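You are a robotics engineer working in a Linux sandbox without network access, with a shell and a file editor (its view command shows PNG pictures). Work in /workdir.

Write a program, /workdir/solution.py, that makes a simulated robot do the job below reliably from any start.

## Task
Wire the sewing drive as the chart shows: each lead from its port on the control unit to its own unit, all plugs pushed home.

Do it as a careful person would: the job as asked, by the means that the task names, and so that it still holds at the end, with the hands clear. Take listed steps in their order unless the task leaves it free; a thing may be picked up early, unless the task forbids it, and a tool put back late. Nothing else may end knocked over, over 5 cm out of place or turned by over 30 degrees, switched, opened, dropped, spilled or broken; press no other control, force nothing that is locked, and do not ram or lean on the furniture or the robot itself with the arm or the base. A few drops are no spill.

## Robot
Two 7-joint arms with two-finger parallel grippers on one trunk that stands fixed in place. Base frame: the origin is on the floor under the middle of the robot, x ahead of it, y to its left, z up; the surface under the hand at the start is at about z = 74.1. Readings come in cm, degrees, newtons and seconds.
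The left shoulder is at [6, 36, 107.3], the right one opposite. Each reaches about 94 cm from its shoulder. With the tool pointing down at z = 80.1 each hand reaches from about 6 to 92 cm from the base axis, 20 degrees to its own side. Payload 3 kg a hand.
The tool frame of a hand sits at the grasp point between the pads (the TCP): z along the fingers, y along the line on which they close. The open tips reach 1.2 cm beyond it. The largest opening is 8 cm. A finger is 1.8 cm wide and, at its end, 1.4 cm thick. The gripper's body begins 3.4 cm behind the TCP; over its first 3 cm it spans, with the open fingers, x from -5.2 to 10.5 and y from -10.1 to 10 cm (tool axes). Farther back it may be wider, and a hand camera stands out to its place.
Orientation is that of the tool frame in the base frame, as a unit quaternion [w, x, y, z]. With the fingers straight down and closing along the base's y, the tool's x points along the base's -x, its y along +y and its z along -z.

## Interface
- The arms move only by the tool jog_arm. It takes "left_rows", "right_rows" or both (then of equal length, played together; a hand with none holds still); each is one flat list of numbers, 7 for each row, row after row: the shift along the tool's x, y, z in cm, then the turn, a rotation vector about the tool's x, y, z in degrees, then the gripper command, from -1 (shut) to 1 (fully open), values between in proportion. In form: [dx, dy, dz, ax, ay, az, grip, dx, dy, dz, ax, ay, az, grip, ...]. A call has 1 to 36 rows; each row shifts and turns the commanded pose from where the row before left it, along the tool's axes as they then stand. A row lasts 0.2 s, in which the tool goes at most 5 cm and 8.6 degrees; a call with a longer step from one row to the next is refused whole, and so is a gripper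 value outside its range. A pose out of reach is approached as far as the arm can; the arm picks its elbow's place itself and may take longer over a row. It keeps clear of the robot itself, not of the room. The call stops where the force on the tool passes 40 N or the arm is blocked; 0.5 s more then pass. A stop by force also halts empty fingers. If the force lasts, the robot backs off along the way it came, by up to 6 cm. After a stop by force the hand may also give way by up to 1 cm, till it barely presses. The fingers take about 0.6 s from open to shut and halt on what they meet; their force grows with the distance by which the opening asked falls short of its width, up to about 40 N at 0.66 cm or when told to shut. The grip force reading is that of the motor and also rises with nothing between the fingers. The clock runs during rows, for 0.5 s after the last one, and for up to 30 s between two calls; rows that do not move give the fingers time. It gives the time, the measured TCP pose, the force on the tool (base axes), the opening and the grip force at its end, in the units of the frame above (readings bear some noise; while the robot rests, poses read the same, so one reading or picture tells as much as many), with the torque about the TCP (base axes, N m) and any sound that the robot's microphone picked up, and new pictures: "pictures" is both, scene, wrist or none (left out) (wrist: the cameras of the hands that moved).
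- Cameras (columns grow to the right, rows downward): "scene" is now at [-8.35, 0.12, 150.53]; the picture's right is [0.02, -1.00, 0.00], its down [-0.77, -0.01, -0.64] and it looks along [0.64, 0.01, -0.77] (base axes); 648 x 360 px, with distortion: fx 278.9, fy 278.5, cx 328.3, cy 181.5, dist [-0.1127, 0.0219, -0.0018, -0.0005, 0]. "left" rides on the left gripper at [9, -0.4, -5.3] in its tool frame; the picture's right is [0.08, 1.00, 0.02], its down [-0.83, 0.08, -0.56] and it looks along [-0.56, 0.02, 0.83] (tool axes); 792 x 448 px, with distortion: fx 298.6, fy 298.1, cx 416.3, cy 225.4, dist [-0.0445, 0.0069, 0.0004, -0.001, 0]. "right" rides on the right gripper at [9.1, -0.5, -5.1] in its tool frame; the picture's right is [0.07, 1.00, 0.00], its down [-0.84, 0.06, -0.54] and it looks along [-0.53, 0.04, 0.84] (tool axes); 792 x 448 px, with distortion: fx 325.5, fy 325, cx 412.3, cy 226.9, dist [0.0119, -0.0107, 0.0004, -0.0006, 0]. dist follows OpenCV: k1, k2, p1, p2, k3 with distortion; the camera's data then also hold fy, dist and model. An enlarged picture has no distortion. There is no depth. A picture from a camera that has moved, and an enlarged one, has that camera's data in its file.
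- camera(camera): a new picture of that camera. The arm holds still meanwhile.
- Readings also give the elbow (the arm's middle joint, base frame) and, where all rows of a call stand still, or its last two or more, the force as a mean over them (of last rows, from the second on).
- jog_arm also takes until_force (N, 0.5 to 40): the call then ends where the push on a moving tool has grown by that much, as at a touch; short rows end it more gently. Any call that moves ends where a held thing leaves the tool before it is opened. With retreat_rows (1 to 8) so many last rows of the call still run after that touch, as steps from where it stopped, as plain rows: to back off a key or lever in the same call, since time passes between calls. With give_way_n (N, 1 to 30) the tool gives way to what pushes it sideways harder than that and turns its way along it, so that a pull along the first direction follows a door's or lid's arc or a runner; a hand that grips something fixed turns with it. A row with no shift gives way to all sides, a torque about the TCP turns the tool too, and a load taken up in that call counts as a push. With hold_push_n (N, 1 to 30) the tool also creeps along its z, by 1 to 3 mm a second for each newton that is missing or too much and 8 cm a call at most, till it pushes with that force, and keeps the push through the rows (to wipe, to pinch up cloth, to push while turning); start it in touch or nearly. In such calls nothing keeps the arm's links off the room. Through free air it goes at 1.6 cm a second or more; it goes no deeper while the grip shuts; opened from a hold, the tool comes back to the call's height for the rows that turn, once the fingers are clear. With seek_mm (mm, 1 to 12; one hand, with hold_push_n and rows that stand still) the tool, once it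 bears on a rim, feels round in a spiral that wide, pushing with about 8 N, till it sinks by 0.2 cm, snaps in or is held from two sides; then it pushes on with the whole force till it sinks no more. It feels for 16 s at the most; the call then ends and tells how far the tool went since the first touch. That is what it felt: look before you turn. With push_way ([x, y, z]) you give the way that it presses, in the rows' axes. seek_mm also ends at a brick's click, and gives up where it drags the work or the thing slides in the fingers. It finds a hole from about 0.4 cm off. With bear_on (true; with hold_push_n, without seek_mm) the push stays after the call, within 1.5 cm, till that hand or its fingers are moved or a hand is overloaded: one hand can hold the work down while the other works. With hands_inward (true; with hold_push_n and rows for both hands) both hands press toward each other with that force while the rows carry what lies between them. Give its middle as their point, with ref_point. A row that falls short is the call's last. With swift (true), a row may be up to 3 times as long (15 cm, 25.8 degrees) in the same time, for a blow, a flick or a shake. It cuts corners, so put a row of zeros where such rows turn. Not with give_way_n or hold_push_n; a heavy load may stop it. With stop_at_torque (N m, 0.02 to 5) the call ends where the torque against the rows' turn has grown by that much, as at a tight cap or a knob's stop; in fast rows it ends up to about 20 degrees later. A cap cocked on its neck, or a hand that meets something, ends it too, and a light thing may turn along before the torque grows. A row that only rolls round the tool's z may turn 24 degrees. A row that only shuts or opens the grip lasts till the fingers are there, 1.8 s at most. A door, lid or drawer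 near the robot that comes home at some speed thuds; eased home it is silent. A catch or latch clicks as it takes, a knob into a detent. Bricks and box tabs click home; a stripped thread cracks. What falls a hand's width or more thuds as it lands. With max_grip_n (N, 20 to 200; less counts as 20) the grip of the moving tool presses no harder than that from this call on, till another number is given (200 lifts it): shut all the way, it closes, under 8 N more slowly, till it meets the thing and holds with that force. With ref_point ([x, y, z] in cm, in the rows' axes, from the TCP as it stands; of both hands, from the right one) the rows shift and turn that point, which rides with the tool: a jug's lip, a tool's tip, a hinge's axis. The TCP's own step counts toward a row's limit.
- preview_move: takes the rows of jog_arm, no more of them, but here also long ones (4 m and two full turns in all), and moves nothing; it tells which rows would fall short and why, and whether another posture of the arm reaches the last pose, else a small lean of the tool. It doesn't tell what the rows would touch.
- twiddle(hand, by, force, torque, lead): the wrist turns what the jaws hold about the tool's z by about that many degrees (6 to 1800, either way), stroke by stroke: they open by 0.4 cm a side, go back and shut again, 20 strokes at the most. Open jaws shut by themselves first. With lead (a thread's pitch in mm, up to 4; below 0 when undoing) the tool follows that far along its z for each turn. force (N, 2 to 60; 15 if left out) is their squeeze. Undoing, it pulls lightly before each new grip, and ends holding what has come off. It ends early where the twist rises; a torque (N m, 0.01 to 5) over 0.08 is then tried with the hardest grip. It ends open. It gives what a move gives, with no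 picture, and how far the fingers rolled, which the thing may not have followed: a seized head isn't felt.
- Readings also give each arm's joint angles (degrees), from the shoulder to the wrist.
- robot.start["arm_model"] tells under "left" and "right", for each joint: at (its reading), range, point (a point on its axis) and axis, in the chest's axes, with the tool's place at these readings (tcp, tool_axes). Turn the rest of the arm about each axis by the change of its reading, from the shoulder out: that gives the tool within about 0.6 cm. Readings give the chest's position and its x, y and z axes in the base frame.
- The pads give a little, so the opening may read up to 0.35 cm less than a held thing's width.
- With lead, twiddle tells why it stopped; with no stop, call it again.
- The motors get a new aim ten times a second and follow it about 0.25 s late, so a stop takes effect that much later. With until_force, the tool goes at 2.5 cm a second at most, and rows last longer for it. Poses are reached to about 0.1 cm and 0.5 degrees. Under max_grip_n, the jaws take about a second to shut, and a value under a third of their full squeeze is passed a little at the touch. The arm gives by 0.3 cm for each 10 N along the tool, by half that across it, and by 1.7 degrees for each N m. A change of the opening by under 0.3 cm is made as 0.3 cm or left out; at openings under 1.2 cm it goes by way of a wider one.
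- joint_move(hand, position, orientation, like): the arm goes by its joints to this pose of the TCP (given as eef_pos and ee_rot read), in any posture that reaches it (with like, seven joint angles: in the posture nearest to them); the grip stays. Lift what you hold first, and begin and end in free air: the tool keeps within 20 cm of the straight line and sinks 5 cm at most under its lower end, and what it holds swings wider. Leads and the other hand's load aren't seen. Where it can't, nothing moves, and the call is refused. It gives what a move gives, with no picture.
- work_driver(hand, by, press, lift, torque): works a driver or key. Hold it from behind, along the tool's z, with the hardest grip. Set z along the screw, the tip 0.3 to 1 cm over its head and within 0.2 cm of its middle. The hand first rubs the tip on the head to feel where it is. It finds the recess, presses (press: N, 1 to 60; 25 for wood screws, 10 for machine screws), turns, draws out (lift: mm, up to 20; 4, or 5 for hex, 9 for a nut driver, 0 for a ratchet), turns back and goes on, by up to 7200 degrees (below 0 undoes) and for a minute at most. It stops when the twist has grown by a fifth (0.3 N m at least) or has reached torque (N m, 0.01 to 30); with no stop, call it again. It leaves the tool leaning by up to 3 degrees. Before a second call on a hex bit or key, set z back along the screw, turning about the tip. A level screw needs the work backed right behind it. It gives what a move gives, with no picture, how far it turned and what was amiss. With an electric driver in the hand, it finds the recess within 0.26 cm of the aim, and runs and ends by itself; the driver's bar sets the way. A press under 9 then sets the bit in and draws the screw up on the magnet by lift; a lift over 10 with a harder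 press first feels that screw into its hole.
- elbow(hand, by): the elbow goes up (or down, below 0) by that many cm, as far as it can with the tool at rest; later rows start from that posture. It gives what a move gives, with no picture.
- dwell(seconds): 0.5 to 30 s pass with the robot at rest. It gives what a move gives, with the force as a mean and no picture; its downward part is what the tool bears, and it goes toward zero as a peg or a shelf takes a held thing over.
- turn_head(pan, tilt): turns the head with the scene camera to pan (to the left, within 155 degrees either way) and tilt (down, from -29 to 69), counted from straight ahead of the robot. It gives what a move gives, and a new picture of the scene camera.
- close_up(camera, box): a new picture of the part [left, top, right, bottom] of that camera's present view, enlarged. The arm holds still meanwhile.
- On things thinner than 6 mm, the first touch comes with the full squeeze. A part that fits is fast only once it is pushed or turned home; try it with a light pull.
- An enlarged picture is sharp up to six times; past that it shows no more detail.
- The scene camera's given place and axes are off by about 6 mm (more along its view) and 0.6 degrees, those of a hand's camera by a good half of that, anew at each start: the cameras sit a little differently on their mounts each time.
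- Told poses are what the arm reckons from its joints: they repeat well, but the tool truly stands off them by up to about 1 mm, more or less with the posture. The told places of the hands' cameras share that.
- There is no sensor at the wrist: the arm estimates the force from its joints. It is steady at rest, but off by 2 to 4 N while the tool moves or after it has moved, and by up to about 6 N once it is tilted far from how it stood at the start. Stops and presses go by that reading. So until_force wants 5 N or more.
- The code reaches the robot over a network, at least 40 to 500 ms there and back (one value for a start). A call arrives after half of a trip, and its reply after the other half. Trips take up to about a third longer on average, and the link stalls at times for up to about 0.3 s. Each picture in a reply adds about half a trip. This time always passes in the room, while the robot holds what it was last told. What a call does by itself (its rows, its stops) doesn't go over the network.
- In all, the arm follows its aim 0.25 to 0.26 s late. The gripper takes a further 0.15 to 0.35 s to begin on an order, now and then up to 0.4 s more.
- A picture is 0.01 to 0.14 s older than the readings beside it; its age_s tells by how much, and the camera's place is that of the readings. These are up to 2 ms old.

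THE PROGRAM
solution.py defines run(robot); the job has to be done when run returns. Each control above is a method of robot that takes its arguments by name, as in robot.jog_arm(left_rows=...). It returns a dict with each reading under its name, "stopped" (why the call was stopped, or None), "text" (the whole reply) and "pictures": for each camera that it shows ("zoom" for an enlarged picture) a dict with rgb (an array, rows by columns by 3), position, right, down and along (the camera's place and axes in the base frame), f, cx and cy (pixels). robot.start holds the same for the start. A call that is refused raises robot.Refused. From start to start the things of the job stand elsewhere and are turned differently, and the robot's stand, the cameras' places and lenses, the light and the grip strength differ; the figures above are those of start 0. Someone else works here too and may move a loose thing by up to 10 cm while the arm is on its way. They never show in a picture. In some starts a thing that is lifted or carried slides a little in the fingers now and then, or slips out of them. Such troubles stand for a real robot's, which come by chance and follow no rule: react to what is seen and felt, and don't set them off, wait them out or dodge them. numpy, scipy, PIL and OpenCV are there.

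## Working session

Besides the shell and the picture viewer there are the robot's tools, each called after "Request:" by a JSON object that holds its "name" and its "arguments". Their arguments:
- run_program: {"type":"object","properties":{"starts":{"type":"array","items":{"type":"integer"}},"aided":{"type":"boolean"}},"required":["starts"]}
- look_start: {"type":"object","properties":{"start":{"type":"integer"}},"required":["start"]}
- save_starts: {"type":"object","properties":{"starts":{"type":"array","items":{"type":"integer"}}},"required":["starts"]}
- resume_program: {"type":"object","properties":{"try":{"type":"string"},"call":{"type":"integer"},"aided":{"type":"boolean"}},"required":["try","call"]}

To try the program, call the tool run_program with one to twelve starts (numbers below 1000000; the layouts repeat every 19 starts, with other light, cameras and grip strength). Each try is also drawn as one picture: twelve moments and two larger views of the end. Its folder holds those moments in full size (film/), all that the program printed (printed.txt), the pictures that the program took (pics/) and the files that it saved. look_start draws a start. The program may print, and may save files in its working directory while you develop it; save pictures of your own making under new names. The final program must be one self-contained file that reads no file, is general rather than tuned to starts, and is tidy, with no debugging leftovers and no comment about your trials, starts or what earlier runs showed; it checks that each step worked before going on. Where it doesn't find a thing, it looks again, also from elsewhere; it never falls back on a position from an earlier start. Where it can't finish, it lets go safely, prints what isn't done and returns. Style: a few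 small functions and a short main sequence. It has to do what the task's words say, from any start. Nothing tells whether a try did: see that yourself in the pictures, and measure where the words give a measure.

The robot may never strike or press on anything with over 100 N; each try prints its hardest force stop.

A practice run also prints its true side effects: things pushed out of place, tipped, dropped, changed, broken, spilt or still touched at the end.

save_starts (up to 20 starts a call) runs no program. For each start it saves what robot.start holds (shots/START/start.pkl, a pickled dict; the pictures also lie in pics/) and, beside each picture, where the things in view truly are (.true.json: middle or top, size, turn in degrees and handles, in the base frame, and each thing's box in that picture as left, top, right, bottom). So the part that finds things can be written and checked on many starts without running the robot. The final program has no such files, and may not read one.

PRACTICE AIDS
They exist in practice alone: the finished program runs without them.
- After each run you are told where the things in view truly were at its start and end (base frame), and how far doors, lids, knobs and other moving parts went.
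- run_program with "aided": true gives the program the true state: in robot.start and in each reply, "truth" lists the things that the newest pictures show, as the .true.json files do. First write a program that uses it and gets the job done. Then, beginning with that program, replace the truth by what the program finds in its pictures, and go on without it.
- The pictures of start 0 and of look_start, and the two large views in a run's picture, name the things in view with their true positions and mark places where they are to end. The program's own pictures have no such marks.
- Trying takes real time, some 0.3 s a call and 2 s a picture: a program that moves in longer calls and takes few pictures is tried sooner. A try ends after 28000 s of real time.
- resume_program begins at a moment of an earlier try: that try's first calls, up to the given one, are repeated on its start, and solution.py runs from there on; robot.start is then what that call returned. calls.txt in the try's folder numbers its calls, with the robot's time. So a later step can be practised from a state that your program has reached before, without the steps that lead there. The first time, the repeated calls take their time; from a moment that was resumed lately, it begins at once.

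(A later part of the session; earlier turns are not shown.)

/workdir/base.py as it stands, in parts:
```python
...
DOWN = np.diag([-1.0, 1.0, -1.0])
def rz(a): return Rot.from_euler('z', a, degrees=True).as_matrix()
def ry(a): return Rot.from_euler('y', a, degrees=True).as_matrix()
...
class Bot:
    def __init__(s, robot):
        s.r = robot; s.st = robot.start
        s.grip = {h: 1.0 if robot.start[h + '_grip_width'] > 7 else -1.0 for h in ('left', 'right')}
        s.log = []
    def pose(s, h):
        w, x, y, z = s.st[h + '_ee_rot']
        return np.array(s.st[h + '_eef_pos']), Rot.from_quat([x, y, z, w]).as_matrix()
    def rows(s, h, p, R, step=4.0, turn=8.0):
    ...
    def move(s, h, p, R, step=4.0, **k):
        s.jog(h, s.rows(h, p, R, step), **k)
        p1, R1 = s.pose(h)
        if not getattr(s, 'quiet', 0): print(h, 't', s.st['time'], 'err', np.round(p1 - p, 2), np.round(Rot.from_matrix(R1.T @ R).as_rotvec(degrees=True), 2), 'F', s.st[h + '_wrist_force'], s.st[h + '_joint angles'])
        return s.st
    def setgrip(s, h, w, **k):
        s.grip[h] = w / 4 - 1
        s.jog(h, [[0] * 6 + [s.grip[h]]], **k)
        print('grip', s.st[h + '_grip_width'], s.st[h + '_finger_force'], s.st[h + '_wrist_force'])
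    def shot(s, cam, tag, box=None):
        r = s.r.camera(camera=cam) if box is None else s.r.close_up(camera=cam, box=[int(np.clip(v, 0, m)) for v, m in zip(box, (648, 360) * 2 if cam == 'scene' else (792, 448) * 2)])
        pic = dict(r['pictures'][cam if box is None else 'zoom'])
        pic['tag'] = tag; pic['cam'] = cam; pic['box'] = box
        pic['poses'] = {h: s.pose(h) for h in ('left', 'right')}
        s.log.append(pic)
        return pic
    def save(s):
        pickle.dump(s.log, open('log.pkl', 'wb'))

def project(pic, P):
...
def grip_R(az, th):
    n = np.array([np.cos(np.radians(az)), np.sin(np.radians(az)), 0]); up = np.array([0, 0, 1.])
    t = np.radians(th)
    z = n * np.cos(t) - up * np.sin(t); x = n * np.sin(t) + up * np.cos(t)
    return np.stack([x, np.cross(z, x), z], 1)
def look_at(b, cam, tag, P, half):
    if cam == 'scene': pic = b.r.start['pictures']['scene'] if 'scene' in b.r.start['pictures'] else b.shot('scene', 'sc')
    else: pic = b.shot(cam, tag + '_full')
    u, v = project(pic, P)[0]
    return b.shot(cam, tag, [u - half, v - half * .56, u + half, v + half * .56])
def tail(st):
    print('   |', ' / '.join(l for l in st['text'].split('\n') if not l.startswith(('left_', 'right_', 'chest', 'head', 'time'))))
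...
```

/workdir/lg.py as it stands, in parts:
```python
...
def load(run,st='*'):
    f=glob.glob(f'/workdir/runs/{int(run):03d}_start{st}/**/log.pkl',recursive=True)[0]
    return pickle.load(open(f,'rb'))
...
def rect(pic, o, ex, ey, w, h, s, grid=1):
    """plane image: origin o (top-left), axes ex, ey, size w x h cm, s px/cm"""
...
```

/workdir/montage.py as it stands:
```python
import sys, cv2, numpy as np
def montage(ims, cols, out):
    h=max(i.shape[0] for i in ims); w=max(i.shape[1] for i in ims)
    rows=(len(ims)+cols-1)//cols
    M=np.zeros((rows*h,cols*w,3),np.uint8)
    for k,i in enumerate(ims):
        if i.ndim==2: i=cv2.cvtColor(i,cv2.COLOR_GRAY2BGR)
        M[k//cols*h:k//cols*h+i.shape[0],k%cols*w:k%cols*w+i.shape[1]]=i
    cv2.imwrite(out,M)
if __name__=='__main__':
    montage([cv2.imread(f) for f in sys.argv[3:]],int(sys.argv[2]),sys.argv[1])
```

View /workdir/v/a.png

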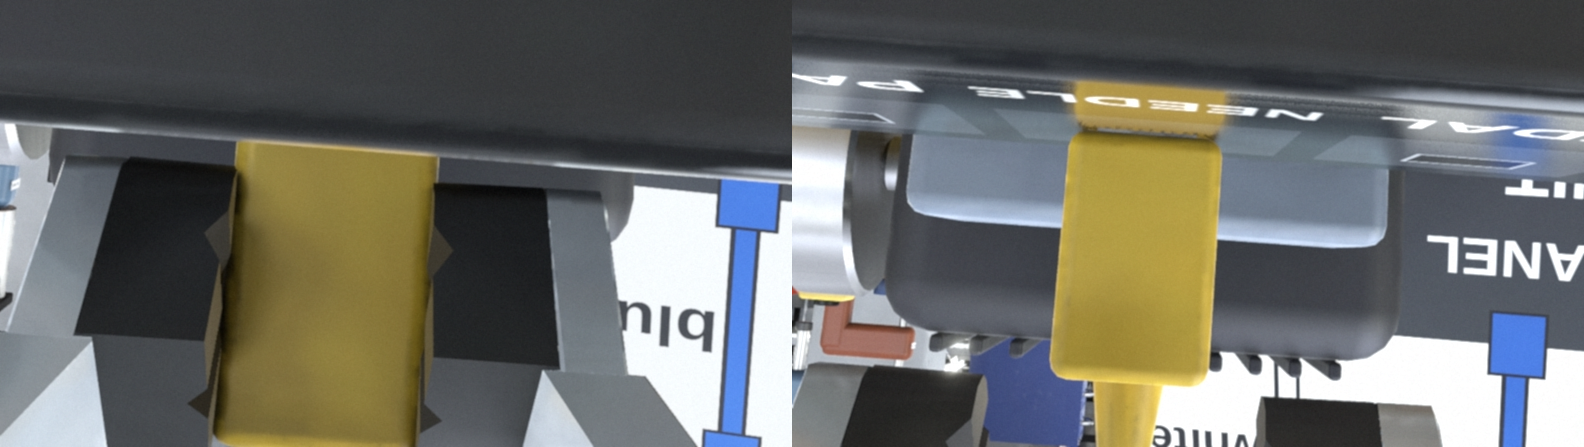

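```bash
cd /workdir; cat > kin.py <<'E'
class Kin:
    def __init__(self, start, side):
        m = start['arm_model'][side]
        chest, axes = np.array(start['chest position']), np.array(start['chest axes']).T
        self.at = np.array(m['at']); self.lo, self.hi = np.array(m['range']).T
        self.points = np.array(m['point']) @ axes.T + chest
        self.axes = np.array(m['axis']) @ axes.T
        self.tcp = axes @ m['tcp'] + chest
        self.R = axes @ np.array(m['tool_axes']).T
    def fk(self, q):
        n = len(q); R = np.tile(np.eye(3), (n, 1, 1)); t = np.zeros((n, 3)); P = []; W = []
        for j in range(7):
            P.append(R @ self.points[j] + t); W.append(R @ self.axes[j])
            R = R @ Rot.from_rotvec(np.outer(q[:, j] - self.at[j], self.axes[j]), degrees=True).as_matrix()
            t = P[-1] - R @ self.points[j]
        return R @ self.tcp + t, R @ self.R, np.stack(P, 1), np.stack(W, 1)
    def solve(self, p, R, q, iters=60):
        q = q.copy()
        for i in range(iters):
            t, Rc, P, W = self.fk(q)
            e = np.hstack([(p - t) / 30, Rot.from_matrix(R @ Rc.transpose(0, 2, 1)).as_rotvec()])
            J = np.concatenate([np.cross(W, t[:, None] - P) / 30, W], 2).transpose(0, 2, 1)
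            ease = (np.clip(self.lo + 35 - q, 0, None) - np.clip(q - self.hi + 35, 0, None)) * .5
            ease[:, 2] -= .05 * q[:, 2]
            ease = np.radians(ease) * (i < iters - 10)
            r = e - (J @ ease[..., None])[..., 0]
            dq = np.degrees(ease + (J.transpose(0, 2, 1) @ np.linalg.solve(J @ J.transpose(0, 2, 1) + .002 * np.eye(6), r[..., None]))[..., 0])
            q = np.clip(q + dq / np.maximum(1, np.abs(dq).max(1, keepdims=True) / 20), self.lo, self.hi)
        room = np.minimum(q - self.lo, self.hi - q).min(1)
        return q, np.where(np.abs(e).max(1) < .005, room, -1 - 30 * np.abs(e).max(1))
    def best(self, p, R):
        seeds = np.array([[15, 10, 5, 110, a, 60, c] for a in (-60, 0, 60) for c in (-150, -45, 60)], float)
        q, room = self.solve(np.tile(p, (9, 1)), np.tile(R, (9, 1, 1)), seeds)
        k = np.argmax(np.minimum(room, 30) - .1 * np.abs(q[:, 2]) * (room > 0))
        return q[k], room[k]
E
cat base.py kin.py > bk.py; python3 - <<'E'
from bk import *
np.set_printoptions(precision=0,suppress=True,linewidth=200)
K=Kin(pickle.load(open('shots/0/start.pkl','rb')),'left')
print(K.fk(np.array([[54.3, 49.3, -30.4, 95.5, -18.9, 6.0, 57.6]]))[0].tolist())
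t=time.time()
for th in (42,30):
  print('insert',th)
  for x in (48,56,64,72,82):
    print(x,[ (int(r),int(q[2])) for y in (-25,-15,-5,5,15,25,35) for q,r in [K.best(np.array([x,y,80.5]),ry(-th)@DOWN)]])
print(time.time()-t)
for n,R in (('B side',rz(-90)@ry(-42)@DOWN),('B diag',rz(-45)@ry(-42)@DOWN),('A cam below',rz(-90)@ry(-90)@DOWN),('A cam above',rz(-90)@ry(-90)@DOWN@rz(180)),('A diag below',rz(-135)@ry(-90)@DOWN),('A diag above',rz(-135)@ry(-90)@DOWN@rz(180))):
  print(n,K.best(np.array([48,0,96]),R)[0])
  for x in (35,45,55,65):
    print(x,[ (int(r),int(q[2])) for y in (-35,-25,-15,-5,5,15,25,35) for q,r in [K.best(np.array([x,y,96]),R)]])
E
cat > e1.py <<'E'
def jm(b, K, h, p, R):
    q, room = K[h].best(np.array(p, float), R)
    x, y, z, w = Rot.from_matrix(R).as_quat()
    try:
        b.st = b.r.joint_move(hand=h, position=[float(v) for v in p], orientation=[w, x, y, z], like=q.tolist())
        print('jm', h, b.st['time'], np.round(q), b.st[h + '_joint angles'], np.round(b.pose(h)[0] - p, 2), b.st['stopped'])
    except b.r.Refused as e: print('refused', e)
def run(robot):
    b = Bot(robot); K = {h: Kin(robot.start, h) for h in ('left', 'right')}
    for t, R in ((25, grip_R(90, 25)), (-50, rz(90) @ ry(-55) @ DOWN)):
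        jm(b, K, 'right', [58, -52, 95], R)
        b.quiet = 1
        b.move('right', [58, -52, 82], R)
        b.move('right', [58, -52, 75], R, until_force=12, step=.5)
        print(t, b.pose('right')[0], b.st['right_wrist_force'], b.st['right_torque'], b.st['right_joint angles'])
        b.move('right', [58, -52, 95], R)
    b.quiet = 0
    RA = rz(90) @ ry(-90) @ DOWN; RB = rz(-90) @ ry(-42) @ DOWN
    jm(b, K, 'right', [45, -0.65, 95], RA)
    pb = np.array([45, .55, 97.4])
    jm(b, K, 'left', pb - 10 * RB[:, 2], RB)
    b.setgrip('left', 3); b.setgrip('right', 1.7)
    r = robot.preview_move(left_rows=[float(v) for r in b.rows('left', pb, RB, 1) for v in r]); print(r)
    r = robot.preview_move(left_rows=[0, 0, -30, 0, 0, 0, 0, 0, 80, 0, 0, 0, 0, 0]); print(r)
    for d in (3, 1, 0):
        b.move('left', pb - d * RB[:, 2], RB, step=1); tail(b.st)
    b.setgrip('left', 1.7); tail(b.st)
    look_at(b, 'scene', 'ho', [45, 0, 97], 70)
    b.shot('left', 'l'); b.shot('right', 'r')
    b.save()
E
cat base.py kin.py e1.py > solution.py
```

```text
[[73.92341101019154, -1.5973532909530412, 87.45847579011405]]
insert 42
48 [(29, -39), (31, -48), (26, -54), (33, -51), (25, -61), (15, -63), (11, 66)]
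56 [(30, -29), (32, -42), (27, -50), (30, -44), (28, -59), (20, 68), (18, 66)]
64 [(30, -4), (31, -29), (32, -41), (22, -30), (30, -48), (25, -55), (24, 63)]
72 [(-2, -30), (32, -2), (32, -25), (31, -36), (27, -27), (30, -35), (28, -31)]
82 [(-7, -21), (-3, -23), (28, 1), (37, 1), (33, -4), (30, -17), (32, -10)]
insert 30
48 [(31, -14), (31, -26), (32, -38), (29, -37), (32, -44), (28, -56), (23, -54)]
56 [(33, 0), (32, -11), (32, -24), (31, -34), (27, -26), (31, -36), (29, -32)]
64 [(29, 0), (39, 0), (33, -3), (32, -13), (28, -21), (25, -9), (30, -6)]
72 [(-3, -15), (33, 0), (45, -1), (43, 3), (40, 1), (34, 0), (32, 6)]
82 [(-8, -16), (-4, -16), (25, 0), (38, 0), (44, 0), (40, 0), (37, -2)]
1.054473638534546
B side [  33.    5.    3.  135.   72.   34. -114.]
35 [(47, 5), (46, 7), (43, 6), (28, -1), (15, 3), (6, 0), (3, 0), (7, 0)]
45 [(56, 3), (54, 5), (53, 5), (40, 4), (29, 0), (23, 1), (21, 0), (24, -2)]
55 [(45, 1), (61, 3), (64, 3), (55, 2), (46, 1), (40, 0), (39, 0), (42, -1)]
65 [(-2, 29), (46, 0), (59, 1), (68, 1), (65, 0), (60, 0), (59, 0), (62, 0)]
B diag [  54.    9.   -6.  128.  130.   -2. -127.]
35 [(45, 1), (29, 0), (22, -35), (22, -76), (22, 59), (10, 7), (6, -63), (8, -74)]
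45 [(46, 0), (38, 0), (27, 0), (29, -26), (24, 0), (22, 0), (12, -1), (9, 0)]
55 [(47, 3), (37, 0), (29, 2), (30, 0), (36, 3), (35, 1), (28, 0), (27, -1)]
65 [(20, 0), (43, 0), (35, 1), (36, 0), (40, 2), (47, 1), (45, 0), (44, 0)]
A cam below [  20.   17.    2.  137.  110.   80. -156.]
35 [(24, 29), (25, 23), (29, 14), (21, 4), (13, 0), (9, 0), (12, -3), (21, -7)]
45 [(32, 9), (33, 6), (38, 4), (36, 2), (28, 1), (26, 0), (28, -1), (35, -3)]
55 [(40, 2), (41, 3), (46, 3), (53, 2), (46, 0), (44, 0), (46, 0), (52, 0)]
65 [(15, 1), (43, 3), (53, 3), (58, 2), (64, 1), (64, 0), (64, 0), (60, 0)]
A cam above [ 19.  17.   3. 137. 109.  80.  24.]
35 [(24, 30), (25, 23), (29, 13), (21, 5), (13, 2), (9, 0), (12, -4), (21, -7)]
45 [(32, 11), (33, 8), (38, 6), (36, 4), (28, 2), (26, 0), (28, -2), (35, -4)]
55 [(43, 6), (43, 6), (47, 5), (53, 3), (46, 1), (44, 0), (46, 0), (52, 0)]
65 [(15, -3), (43, 5), (53, 4), (59, 3), (64, 1), (64, 0), (64, -1), (60, 0)]
A diag below [  17.   36.    2.  105.   68.  105. -144.]
35 [(46, 7), (59, 5), (59, 2), (48, 0), (40, 0), (37, 0), (38, 0), (41, -3)]
45 [(30, 4), (47, 5), (57, 4), (63, 2), (59, 0), (56, 0), (52, 0), (48, -1)]
55 [(-4, 62), (25, 3), (42, 4), (50, 3), (54, 1), (56, 0), (55, 0), (48, 0)]
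65 [(-9, 49), (-5, 82), (-3, 42), (24, 3), (33, 2), (36, 1), (34, 0), (25, 2)]
A diag above [ 17.  36.   2. 105.  68. 106.  36.]
35 [(46, 7), (58, 6), (59, 2), (48, 0), (40, 1), (37, 0), (38, 0), (43, -3)]
45 [(30, 4), (47, 5), (57, 4), (63, -2), (59, 0), (57, 0), (58, 0), (56, -1)]
55 [(-4, 62), (25, 3), (42, 4), (50, 2), (54, 0), (56, 0), (55, 0), (48, 0)]
65 [(-8, 86), (-5, 63), (-3, 42), (24, 3), (33, 1), (36, 0), (34, 0), (25, 2)]
```

Request:
{"name": "run_program", "arguments": {"starts": [0]}}

```text
start 0: the program ran to its end; ended at 33 s after 21 calls; force stops 0; side effects: none; picture: runs/008_start0/film.png
truly, at the start (base frame, cm): red lead middle [61.5, -37.4, 74.4]; red plug middle [59.1, -26.1, 74.8], turned 21.0 degrees; red plug middle [67.7, -26.3, 74.8], turned -31.0 degrees; green lead middle [52.0, 8.7, 74.4]; green plug middle [52.1, -1.3, 74.8], turned 2.0 degrees; green plug middle [55.4, -2.3, 74.8], turned 7.0 degrees; yellow lead middle [51.7, 30.4, 74.5]; yellow plug middle [48.1, 19.1, 74.8], turned 2.0 degrees; yellow plug middle [52.3, 18.1, 74.8], turned -8.0 degrees; blue lead middle [58.7, 27.2, 74.6]; blue plug middle [59.5, 17.5, 74.8], turned -14.0 degrees; blue plug middle [60.2, 14.5, 74.8], turned -14.0 degrees; white lead middle [45.7, -33.0, 74.4]; white plug middle [45.7, -22.3, 74.8], turned -24.0 degrees; white plug middle [48.8, -20.7, 74.8], turned -6.0 degrees; wiring chart middle [92.4, 19.0, 87.2], turned -78.0 degrees
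truly, at the end (base frame, cm): red lead middle [61.5, -37.4, 74.4]; red plug middle [59.1, -26.1, 74.8], turned 21.0 degrees; red plug middle [67.7, -26.3, 74.8], turned -31.0 degrees; green lead middle [52.0, 8.7, 74.4]; green plug middle [52.1, -1.3, 74.8], turned 2.0 degrees; green plug middle [55.4, -2.3, 74.8], turned 7.0 degrees; yellow lead middle [51.7, 30.4, 74.5]; yellow plug middle [48.1, 19.1, 74.8], turned 2.0 degrees; yellow plug middle [52.3, 18.1, 74.8], turned -8.0 degrees; blue lead middle [58.7, 27.2, 74.6]; blue plug middle [59.5, 17.5, 74.8], turned -14.0 degrees; blue plug middle [60.2, 14.5, 74.8], turned -14.0 degrees; white lead middle [45.7, -33.0, 74.4]; white plug middle [45.7, -22.3, 74.8], turned -24.0 degrees; white plug middle [48.8, -20.7, 74.8], turned -6.0 degrees
jm right 2.2 [-32.  30.  -3. 103.  50.  95.  36.] [-31.3, 30.1, -3.4, 103.4, 50.0, 95.4, 36.2] [ 0.01 -0.04 -0.02] None
STOP stopped in row 13 (right hand): the force on the tool changed by as mu
25 [ 57.99 -52.01  76.9 ] [-1.6, -2.5, 1.6] [0.0, -0.08, -0.02] [-31.2, 51.0, -2.3, 96.3, 51.0, 85.5, 26.2]
jm right 13.4 [ -29.   25.   -3.  107.   45.   87. -142.] [-29.9, 25.3, -2.3, 107.2, 44.8, 86.7, -141.6] [-0.03  0.   -0.02] None
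STOP stopped in row 8 (right hand): the force on the tool changed by as muc
-50 [ 58.07 -51.99  79.13] [-0.1, -2.2, -0.8] [0.26, -0.02, 0.05] [-30.4, 42.9, -0.4, 103.6, 46.7, 75.7, -150.7]
jm right 20.8 [  23.   16.   -0.  142.  111.   82. -159.] [22.9, 15.3, -0.5, 142.1, 110.8, 81.4, -159.0] [-0.08  0.06  0.05] None
jm left 24.4 [  28.  -15.    0.  145.   58.   44. -103.] [27.3, -14.8, 1.0, 144.8, 58.4, 44.1, -103.3] [ 0.   -0.03 -0.02] None
grip 3.01 0.0 [1.5, 1.4, -3.8]
grip 1.74 0.1 [-2.4, -1.8, -0.4]
{'stopped': None, 'text': 'every row is in reach', 'every row is in reach': '', 'pictures': {}}
{'stopped': None, 'text': 'left hand would fall short: row 2 (row 2: the arm is stretched; short by 47.4 cm and 0.0 degrees; no clear posture reaches the last pose from here)', 'left hand would fall short': 'row 2 (row 2: the arm is stretched; short by 47.4 cm and 0.0 degrees; no clear posture reaches the last pose from here)', 'pictures': {}}
left t 29.1 err [0.03 0.02 0.01] [ 0.12 -0.08 -0.13] F [0.1, 1.9, -1.5] [31.2, -5.0, 4.1, 142.1, 68.1, 36.2, -109.8]
   | left joints allow a turn about the tool's z of: [90.0, -220.0]
left t 30.2 err [-0.04  0.05  0.11] [ 0.12 -0.08 -0.13] F [-0.1, 0.6, -2.4] [32.1, -2.2, 5.1, 140.9, 70.9, 34.3, -111.7]
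   | left joints allow a turn about the tool's z of: [90.0, -230.0]
left t 31.2 err [ 0.03 -0.03 -0.05] [-0.08  0.17  0.03] F [-2.1, 0.8, -0.6] [32.5, -0.2, 5.5, 139.9, 72.6, 33.8, -112.9]
   | left joints allow a turn about the tool's z of: [90.0, -230.0]
grip 1.71 0.3 [-1.8, -0.1, -1.1]
   | left joints allow a turn about the tool's z of: [90.0, -230.0]
```

```bash
cd /workdir; head -8 runs/008_start0/printed.txt; python3 lg.py 8 2 ho l
```

```text
jm right 2.2 [-32.  30.  -3. 103.  50.  95.  36.] [-31.3, 30.1, -3.4, 103.4, 50.0, 95.4, 36.2] [ 0.01 -0.04 -0.02] None
STOP stopped in row 13 (right hand): the force on the tool changed by as mu
25 [ 57.99 -52.01  76.9 ] [-1.6, -2.5, 1.6] [0.0, -0.08, -0.02] [-31.2, 51.0, -2.3, 96.3, 51.0, 85.5, 26.2]
jm right 13.4 [ -29.   25.   -3.  107.   45.   87. -142.] [-29.9, 25.3, -2.3, 107.2, 44.8, 86.7, -141.6] [-0.03  0.   -0.02] None
STOP stopped in row 8 (right hand): the force on the tool changed by as muc
-50 [ 58.07 -51.99  79.13] [-0.1, -2.2, -0.8] [0.26, -0.02, 0.05] [-30.4, 42.9, -0.4, 103.6, 46.7, 75.7, -150.7]
jm right 20.8 [  23.   16.   -0.  142.  111.   82. -159.] [22.9, 15.3, -0.5, 142.1, 110.8, 81.4, -159.0] [-0.08  0.06  0.05] None
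jm left 24.4 [  28.  -15.    0.  145.   58.   44. -103.] [27.3, -14.8, 1.0, 144.8, 58.4, 44.1, -103.3] [ 0.   -0.03 -0.02] None
['ho', 'l', 'r']
```

View /workdir/v/a.png

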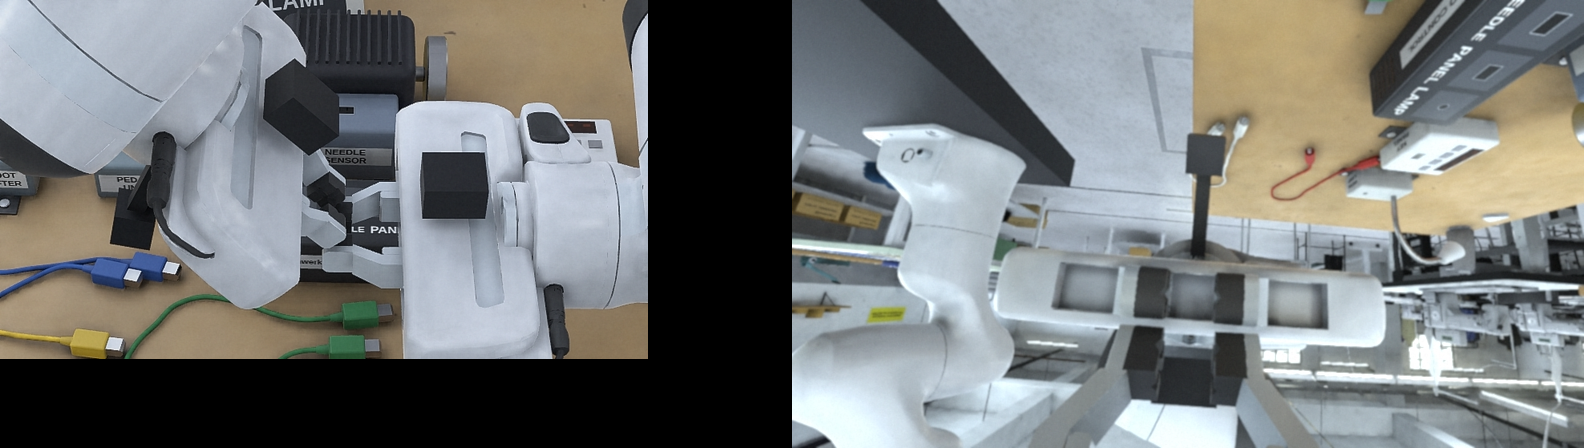

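```bash
cd /workdir
python3 - <<'E'
from lg import *
import json
tiles=[];S={}
for s in range(20):
    st=pickle.load(open(f'shots/{s}/start.pkl','rb'))
    T=[t for t in json.load(open(f'shots/{s}/pics/000_scene.true.json'))['things'] if 'plug' in t['name']]
    for h in ('left','right'):
        p=st['pictures'][h]; im=p['rgb'].astype(float)
        from scipy.spatial.transform import Rotation as Rot
        w,x,y,z=st[h+'_ee_rot'];R=Rot.from_quat([x,y,z,w]).as_matrix()
        def at(P,r=1):
            u,v=np.round(project(p,P)[0]).astype(int)
            if 5<u<787 and 5<v<443: return np.median(im[v-r:v+r+1,u-r:u+r+1].reshape(-1,3),0)
        wh=[at(st[h+'_eef_pos']+R@[0,k*(st[h+'_grip_width']/2+1.3),-1.4],3) for k in(-1,1)]
        wh=np.mean([w for w in wh if w is not None],0)
        row=f'{s:2d}{h[0]} w{st[h+"_grip_width"]} fin{wh.astype(int)}'
        got={}
        for t in T:
            c=at(np.array(t['centre'])+[0,0,.6])
            if c is not None:
                got[t['name'][0]]=c; tb=[at(np.array(t['centre'])+[3*np.cos(a),3*np.sin(a),-.7]) for a in range(6)]
                got['T']=np.median([q for q in tb if q is not None],0)
        print(row,' '.join(f'{k}{got[k].astype(int)}'.replace('[ ','[').replace('  ',' ') for k in 'Trgybw' if k in got))
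E
```

```text
 0l w8.0 fin[155 171 179] T[157 137 106] r[111 59 49] g[64 146 93] y[228 206 61] b[56 99 190]
 0r w8.0 fin-9223372036854775808 T[168 138 96] r[157 62 61] g[78 134 87] y[220 185 81] b[77 104 159] w[217 211 200]
 1l w8.0 fin[106 128 140] T[147 137 101] r[161 86 84] g[49 123 82] y[162 159 50] b[34 71 142] w[178 202 210]
 1r w8.0 fin-9223372036854775808 T[130 104 66] r[114 52 41] g[38 96 60] y[147 128 29] b[32 56 116] w[167 173 182]
 2l w7.99 fin[183 178 159] T[186 126 92] b[93 128 184]
 2r w7.99 fin[154 164 155] T[153 107 83] r[172 65 58]
 3l w8.01 fin[116 109  99] T[129 106 77] b[77 108 157]
 3r w8.01 fin[142 145 140] T[128 107 70] r[165 67 62] g[83 137 90] y[226 189 82] b[78 108 167] w[218 217 202]
 4l w8.0 fin[137 128 129] T[149 110 87] r[171 48 57] y[234 166 54] b[63 97 164]
 4r w8.0 fin[137 137 131] T[141 114 89] r[158 53 42] b[70 99 164]
 5l w8.01 fin-9223372036854775808 T[119 86 70] b[54 87 148]
 5r w8.01 fin-9223372036854775808 T[89 67 55] r[115 42 40]
 6l w8.0 fin-9223372036854775808 T[91 78 34] g[45 96 64] y[186 166 57] b[73 99 165] w[151 156 152]
 6r w8.0 fin[137 139 137] T[124 99 48] r[162 62 49] b[73 93 149] w[206 198 185]
 7l w8.01 fin-9223372036854775808 T[156 134 98] b[59 101 186]
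 7r w8.01 fin-9223372036854775808 T[149 123 99] r[178 69 66] g[78 144 99] w[217 212 216]
 8l w7.99 fin-9223372036854775808 T[180 119 81] r[171 68 56] g[57 114 70] y[211 166 53] b[65 88 156] w[219 202 195]
 8r w7.99 fin[136 139 146] T[157 112 79] r[150 62 58] g[66 120 84] b[60 85 152] w[197 197 199]
 9l w7.99 fin[158 165 164] T[124 104 64] r[155 69 62] g[69 131 83] y[203 174 70] b[60 88 141]
 9r w7.99 fin[129 139 136] T[126 109 55] r[144 63 41] g[63 128 81] y[195 176 46] b[67 93 152] w[198 205 191]
10l w8.02 fin[130 135 133] T[123 105 76] r[122 82 64] g[58 116 72] y[179 155 52] b[56 86 145] w[188 191 180]
10r w8.02 fin[166 162 154] T[146 115 79] r[175 54 43]
11l w7.99 fin[125 126 124] T[81 71 56] y[171 138 38] b[46 71 123] w[175 173 163]
11r w7.99 fin[136 125 117] T[107 81 50] r[151 44 40] g[51 99 54] y[206 150 50] b[56 78 128] w[200 178 163]
12l w7.99 fin[123 136 133] T[107 110 94] g[58 136 83] y[221 209 58] b[76 114 188]
12r w7.99 fin-9223372036854775808 T[160 126 107] r[126 83 68] g[88 157 110] w[239 227 217]
13l w7.99 fin[136 139 138] T[159 108 86] r[147 47 44] g[60 119 70] y[201 162 50] b[51 84 143] w[182 177 164]
13r w7.99 fin[150 138 140] T[95 66 58] y[106 97 100]
14l w8.0 fin[130 129 125] T[156 130 86] b[80 104 172]
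14r w8.0 fin[139 145 143] T[151 133 89] r[162 71 45] g[55 110 75] y[201 186 54] b[74 101 176]
15l w8.01 fin[194 191 198] T[135 110 74] b[73 121 208]
15r w8.01 fin-9223372036854775808 T[86 89 86] r[119 77 51] g[62 87 57]
16l w8.0 fin-9223372036854775808 T[131 111 78] b[47 80 151]
16r w8.0 fin[113 119 135] T[146 127 83] r[111 91 68] g[59 119 88] b[59 86 179] w[134 128 138]
17l w8.01 fin[158 168 171] T[134 119 61] b[78 111 199]
17r w8.01 fin[163 154 160] 
18l w8.0 fin-9223372036854775808 T[106 98 72] b[63 114 196]
18r w8.0 fin[144 150 152] T[136 112 80] r[192 74 77] g[83 160 98] w[247 251 245]
19l w8.0 fin[140 129 135] T[120 92 62] g[59 112 69] y[213 161 53] b[58 78 142]
19r w8.0 fin[119 113 120] T[120 98 63] r[139 56 47] g[65 109 77] y[178 142 53] b[58 78 140] w[195 184 185]
numpy/_core/fromnumeric.py:3860: RuntimeWarning: Mean of empty slice.
  return _methods._mean(a, axis=axis, dtype=dtype,
numpy/_core/_methods.py:144: RuntimeWarning: invalid value encountered in scalar divide
  ret = ret.dtype.type(ret / rcount)
<stdin>:16: RuntimeWarning: invalid value encountered in cast
```

```bash
cd /workdir; cat > t_layout.py <<'E'
from lg import *
import json
BOX=[(-0.8,0,7,20,4.6),(9.5,0,5,9,5.5),(17,0,10,11,8.5),(8.6,17.5,7.6,6.4,3.8),(8.6,28.5,7.6,4.4,4.2),(8.7,-18.5,8,8.8,3),(8.7,-30,8,4.8,3.6)]
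def find(pic):
    s=2
    best=None
    for yaw in range(-24,25,2):
        c,sn=np.cos(np.radians(yaw)),np.sin(np.radians(yaw)); ex=np.array([c,sn,0]);ey=np.array([-sn,c,0])
        o=np.array([62,0,74.1])-45*ex-70*ey
        im=rect(pic,o,ey,ex,140,100,s,0).astype(np.float32)
        warm=np.clip(((im[...,2]-im[...,0])/(im[...,2]+im[...,0]+20)),0.03,0.15)
        for k in (.92,1,1.08):
            T=np.ones((42*s,84*s),np.float32)
            for x,y,dx,dy,h in BOX:
                P=np.array([[k*(x+a*dx/2+u*h*(70+x)/72),k*(y+b*dy/2)*(1+u*h/72)] for a in(-1,1) for b in(-1,1) for u in(0,1)])
                cv2.fillConvexPoly(T,cv2.convexHull(np.int32(np.round((P[:,::-1]+[42,14])*s))),0)
            M=cv2.matchTemplate(warm,T,cv2.TM_CCOEFF_NORMED);_,m,_,(u,v)=cv2.minMaxLoc(M)
            if best is None or m>best[0]: best=(m,yaw,k,o+(u/s+42)*ey+(v/s+14)*ex,ex,ey)
    return best
ims=[]
for st in range(19):
    pic=pickle.load(open(f'shots/{st}/start.pkl','rb'))['pictures']['scene']
    T=[t for t in json.load(open(f'shots/{st}/pics/000_scene.true.json'))['things'] if 'green plug' in t['name']]
    m,yaw,k,p,ex,ey=find(pic);print(st,round(m,2),yaw,k,p.round(1),T[0]['size'],T[0]['foot_top_z'])
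    ims.append(rect(pic,p+[0,0,4]+18*ex+40*ey,-ey,-ex,80,26,7.5,5))
montage(ims,3,'v/a.png')
E
python3 t_layout.py
```

```text
0 0.68 0 1 [61.  -1.5 74.1] [1.7, 1.4, 4.9] [74.1, 75.5]
1 0.73 0 1 [70.5 -8.5 74.1] [1.7, 1.3, 4.8] [74.4, 75.7]
2 0.73 6 1 [58.5  4.2 74.1] [1.9, 1.5, 5.4] [74.1, 75.6]
3 0.77 -4 1 [ 62.1 -12.5  74.1] [1.8, 1.4, 5.0] [73.8, 75.2]
4 0.78 -6 1 [59.6 -3.8 74.1] [1.8, 1.4, 5.2] [73.1, 74.5]
5 0.68 4 1 [52.1  4.8 74.1] [1.9, 1.5, 5.3] [74.2, 75.7]
6 0.72 0 1 [ 54.5 -14.5  74.1] [1.9, 1.5, 5.4] [73.7, 75.2]
7 0.63 -2 1 [ 56.6 -11.8  74.1] [1.7, 1.3, 4.7] [74.9, 76.2]
8 0.64 2 1 [59.5 -0.6 74.1] [1.8, 1.4, 5.1] [73.1, 74.5]
9 0.57 -6 1 [ 67.6 -18.2  74.1] [1.7, 1.3, 4.8] [74.1, 75.4]
10 0.74 4 1 [62.8 -4.5 74.1] [1.9, 1.5, 5.4] [74.9, 76.4]
11 0.64 -2 1.08 [ 69.  -13.8  74.1] [1.9, 1.5, 5.5] [73.7, 75.3]
12 0.77 -2 1 [62.9 -3.5 74.1] [1.9, 1.5, 5.4] [74.0, 75.5]
13 0.66 2 1 [58.  -0.1 74.1] [1.8, 1.4, 5.0] [74.5, 75.8]
14 0.7 -4 1 [ 47.7 -18.   74.1] [1.8, 1.4, 5.0] [74.4, 75.8]
15 0.77 2 1 [54.7 -5.8 74.1] [1.9, 1.5, 5.5] [74.3, 75.8]
16 0.8 6 1 [55.5 -9.7 74.1] [1.7, 1.3, 4.8] [74.0, 75.3]
17 0.77 0 1 [52.   0.5 74.1] [1.9, 1.5, 5.4] [74.5, 76.0]
18 0.81 6 1 [54.6  7.8 74.1] [1.8, 1.4, 5.1] [73.5, 74.9]
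```

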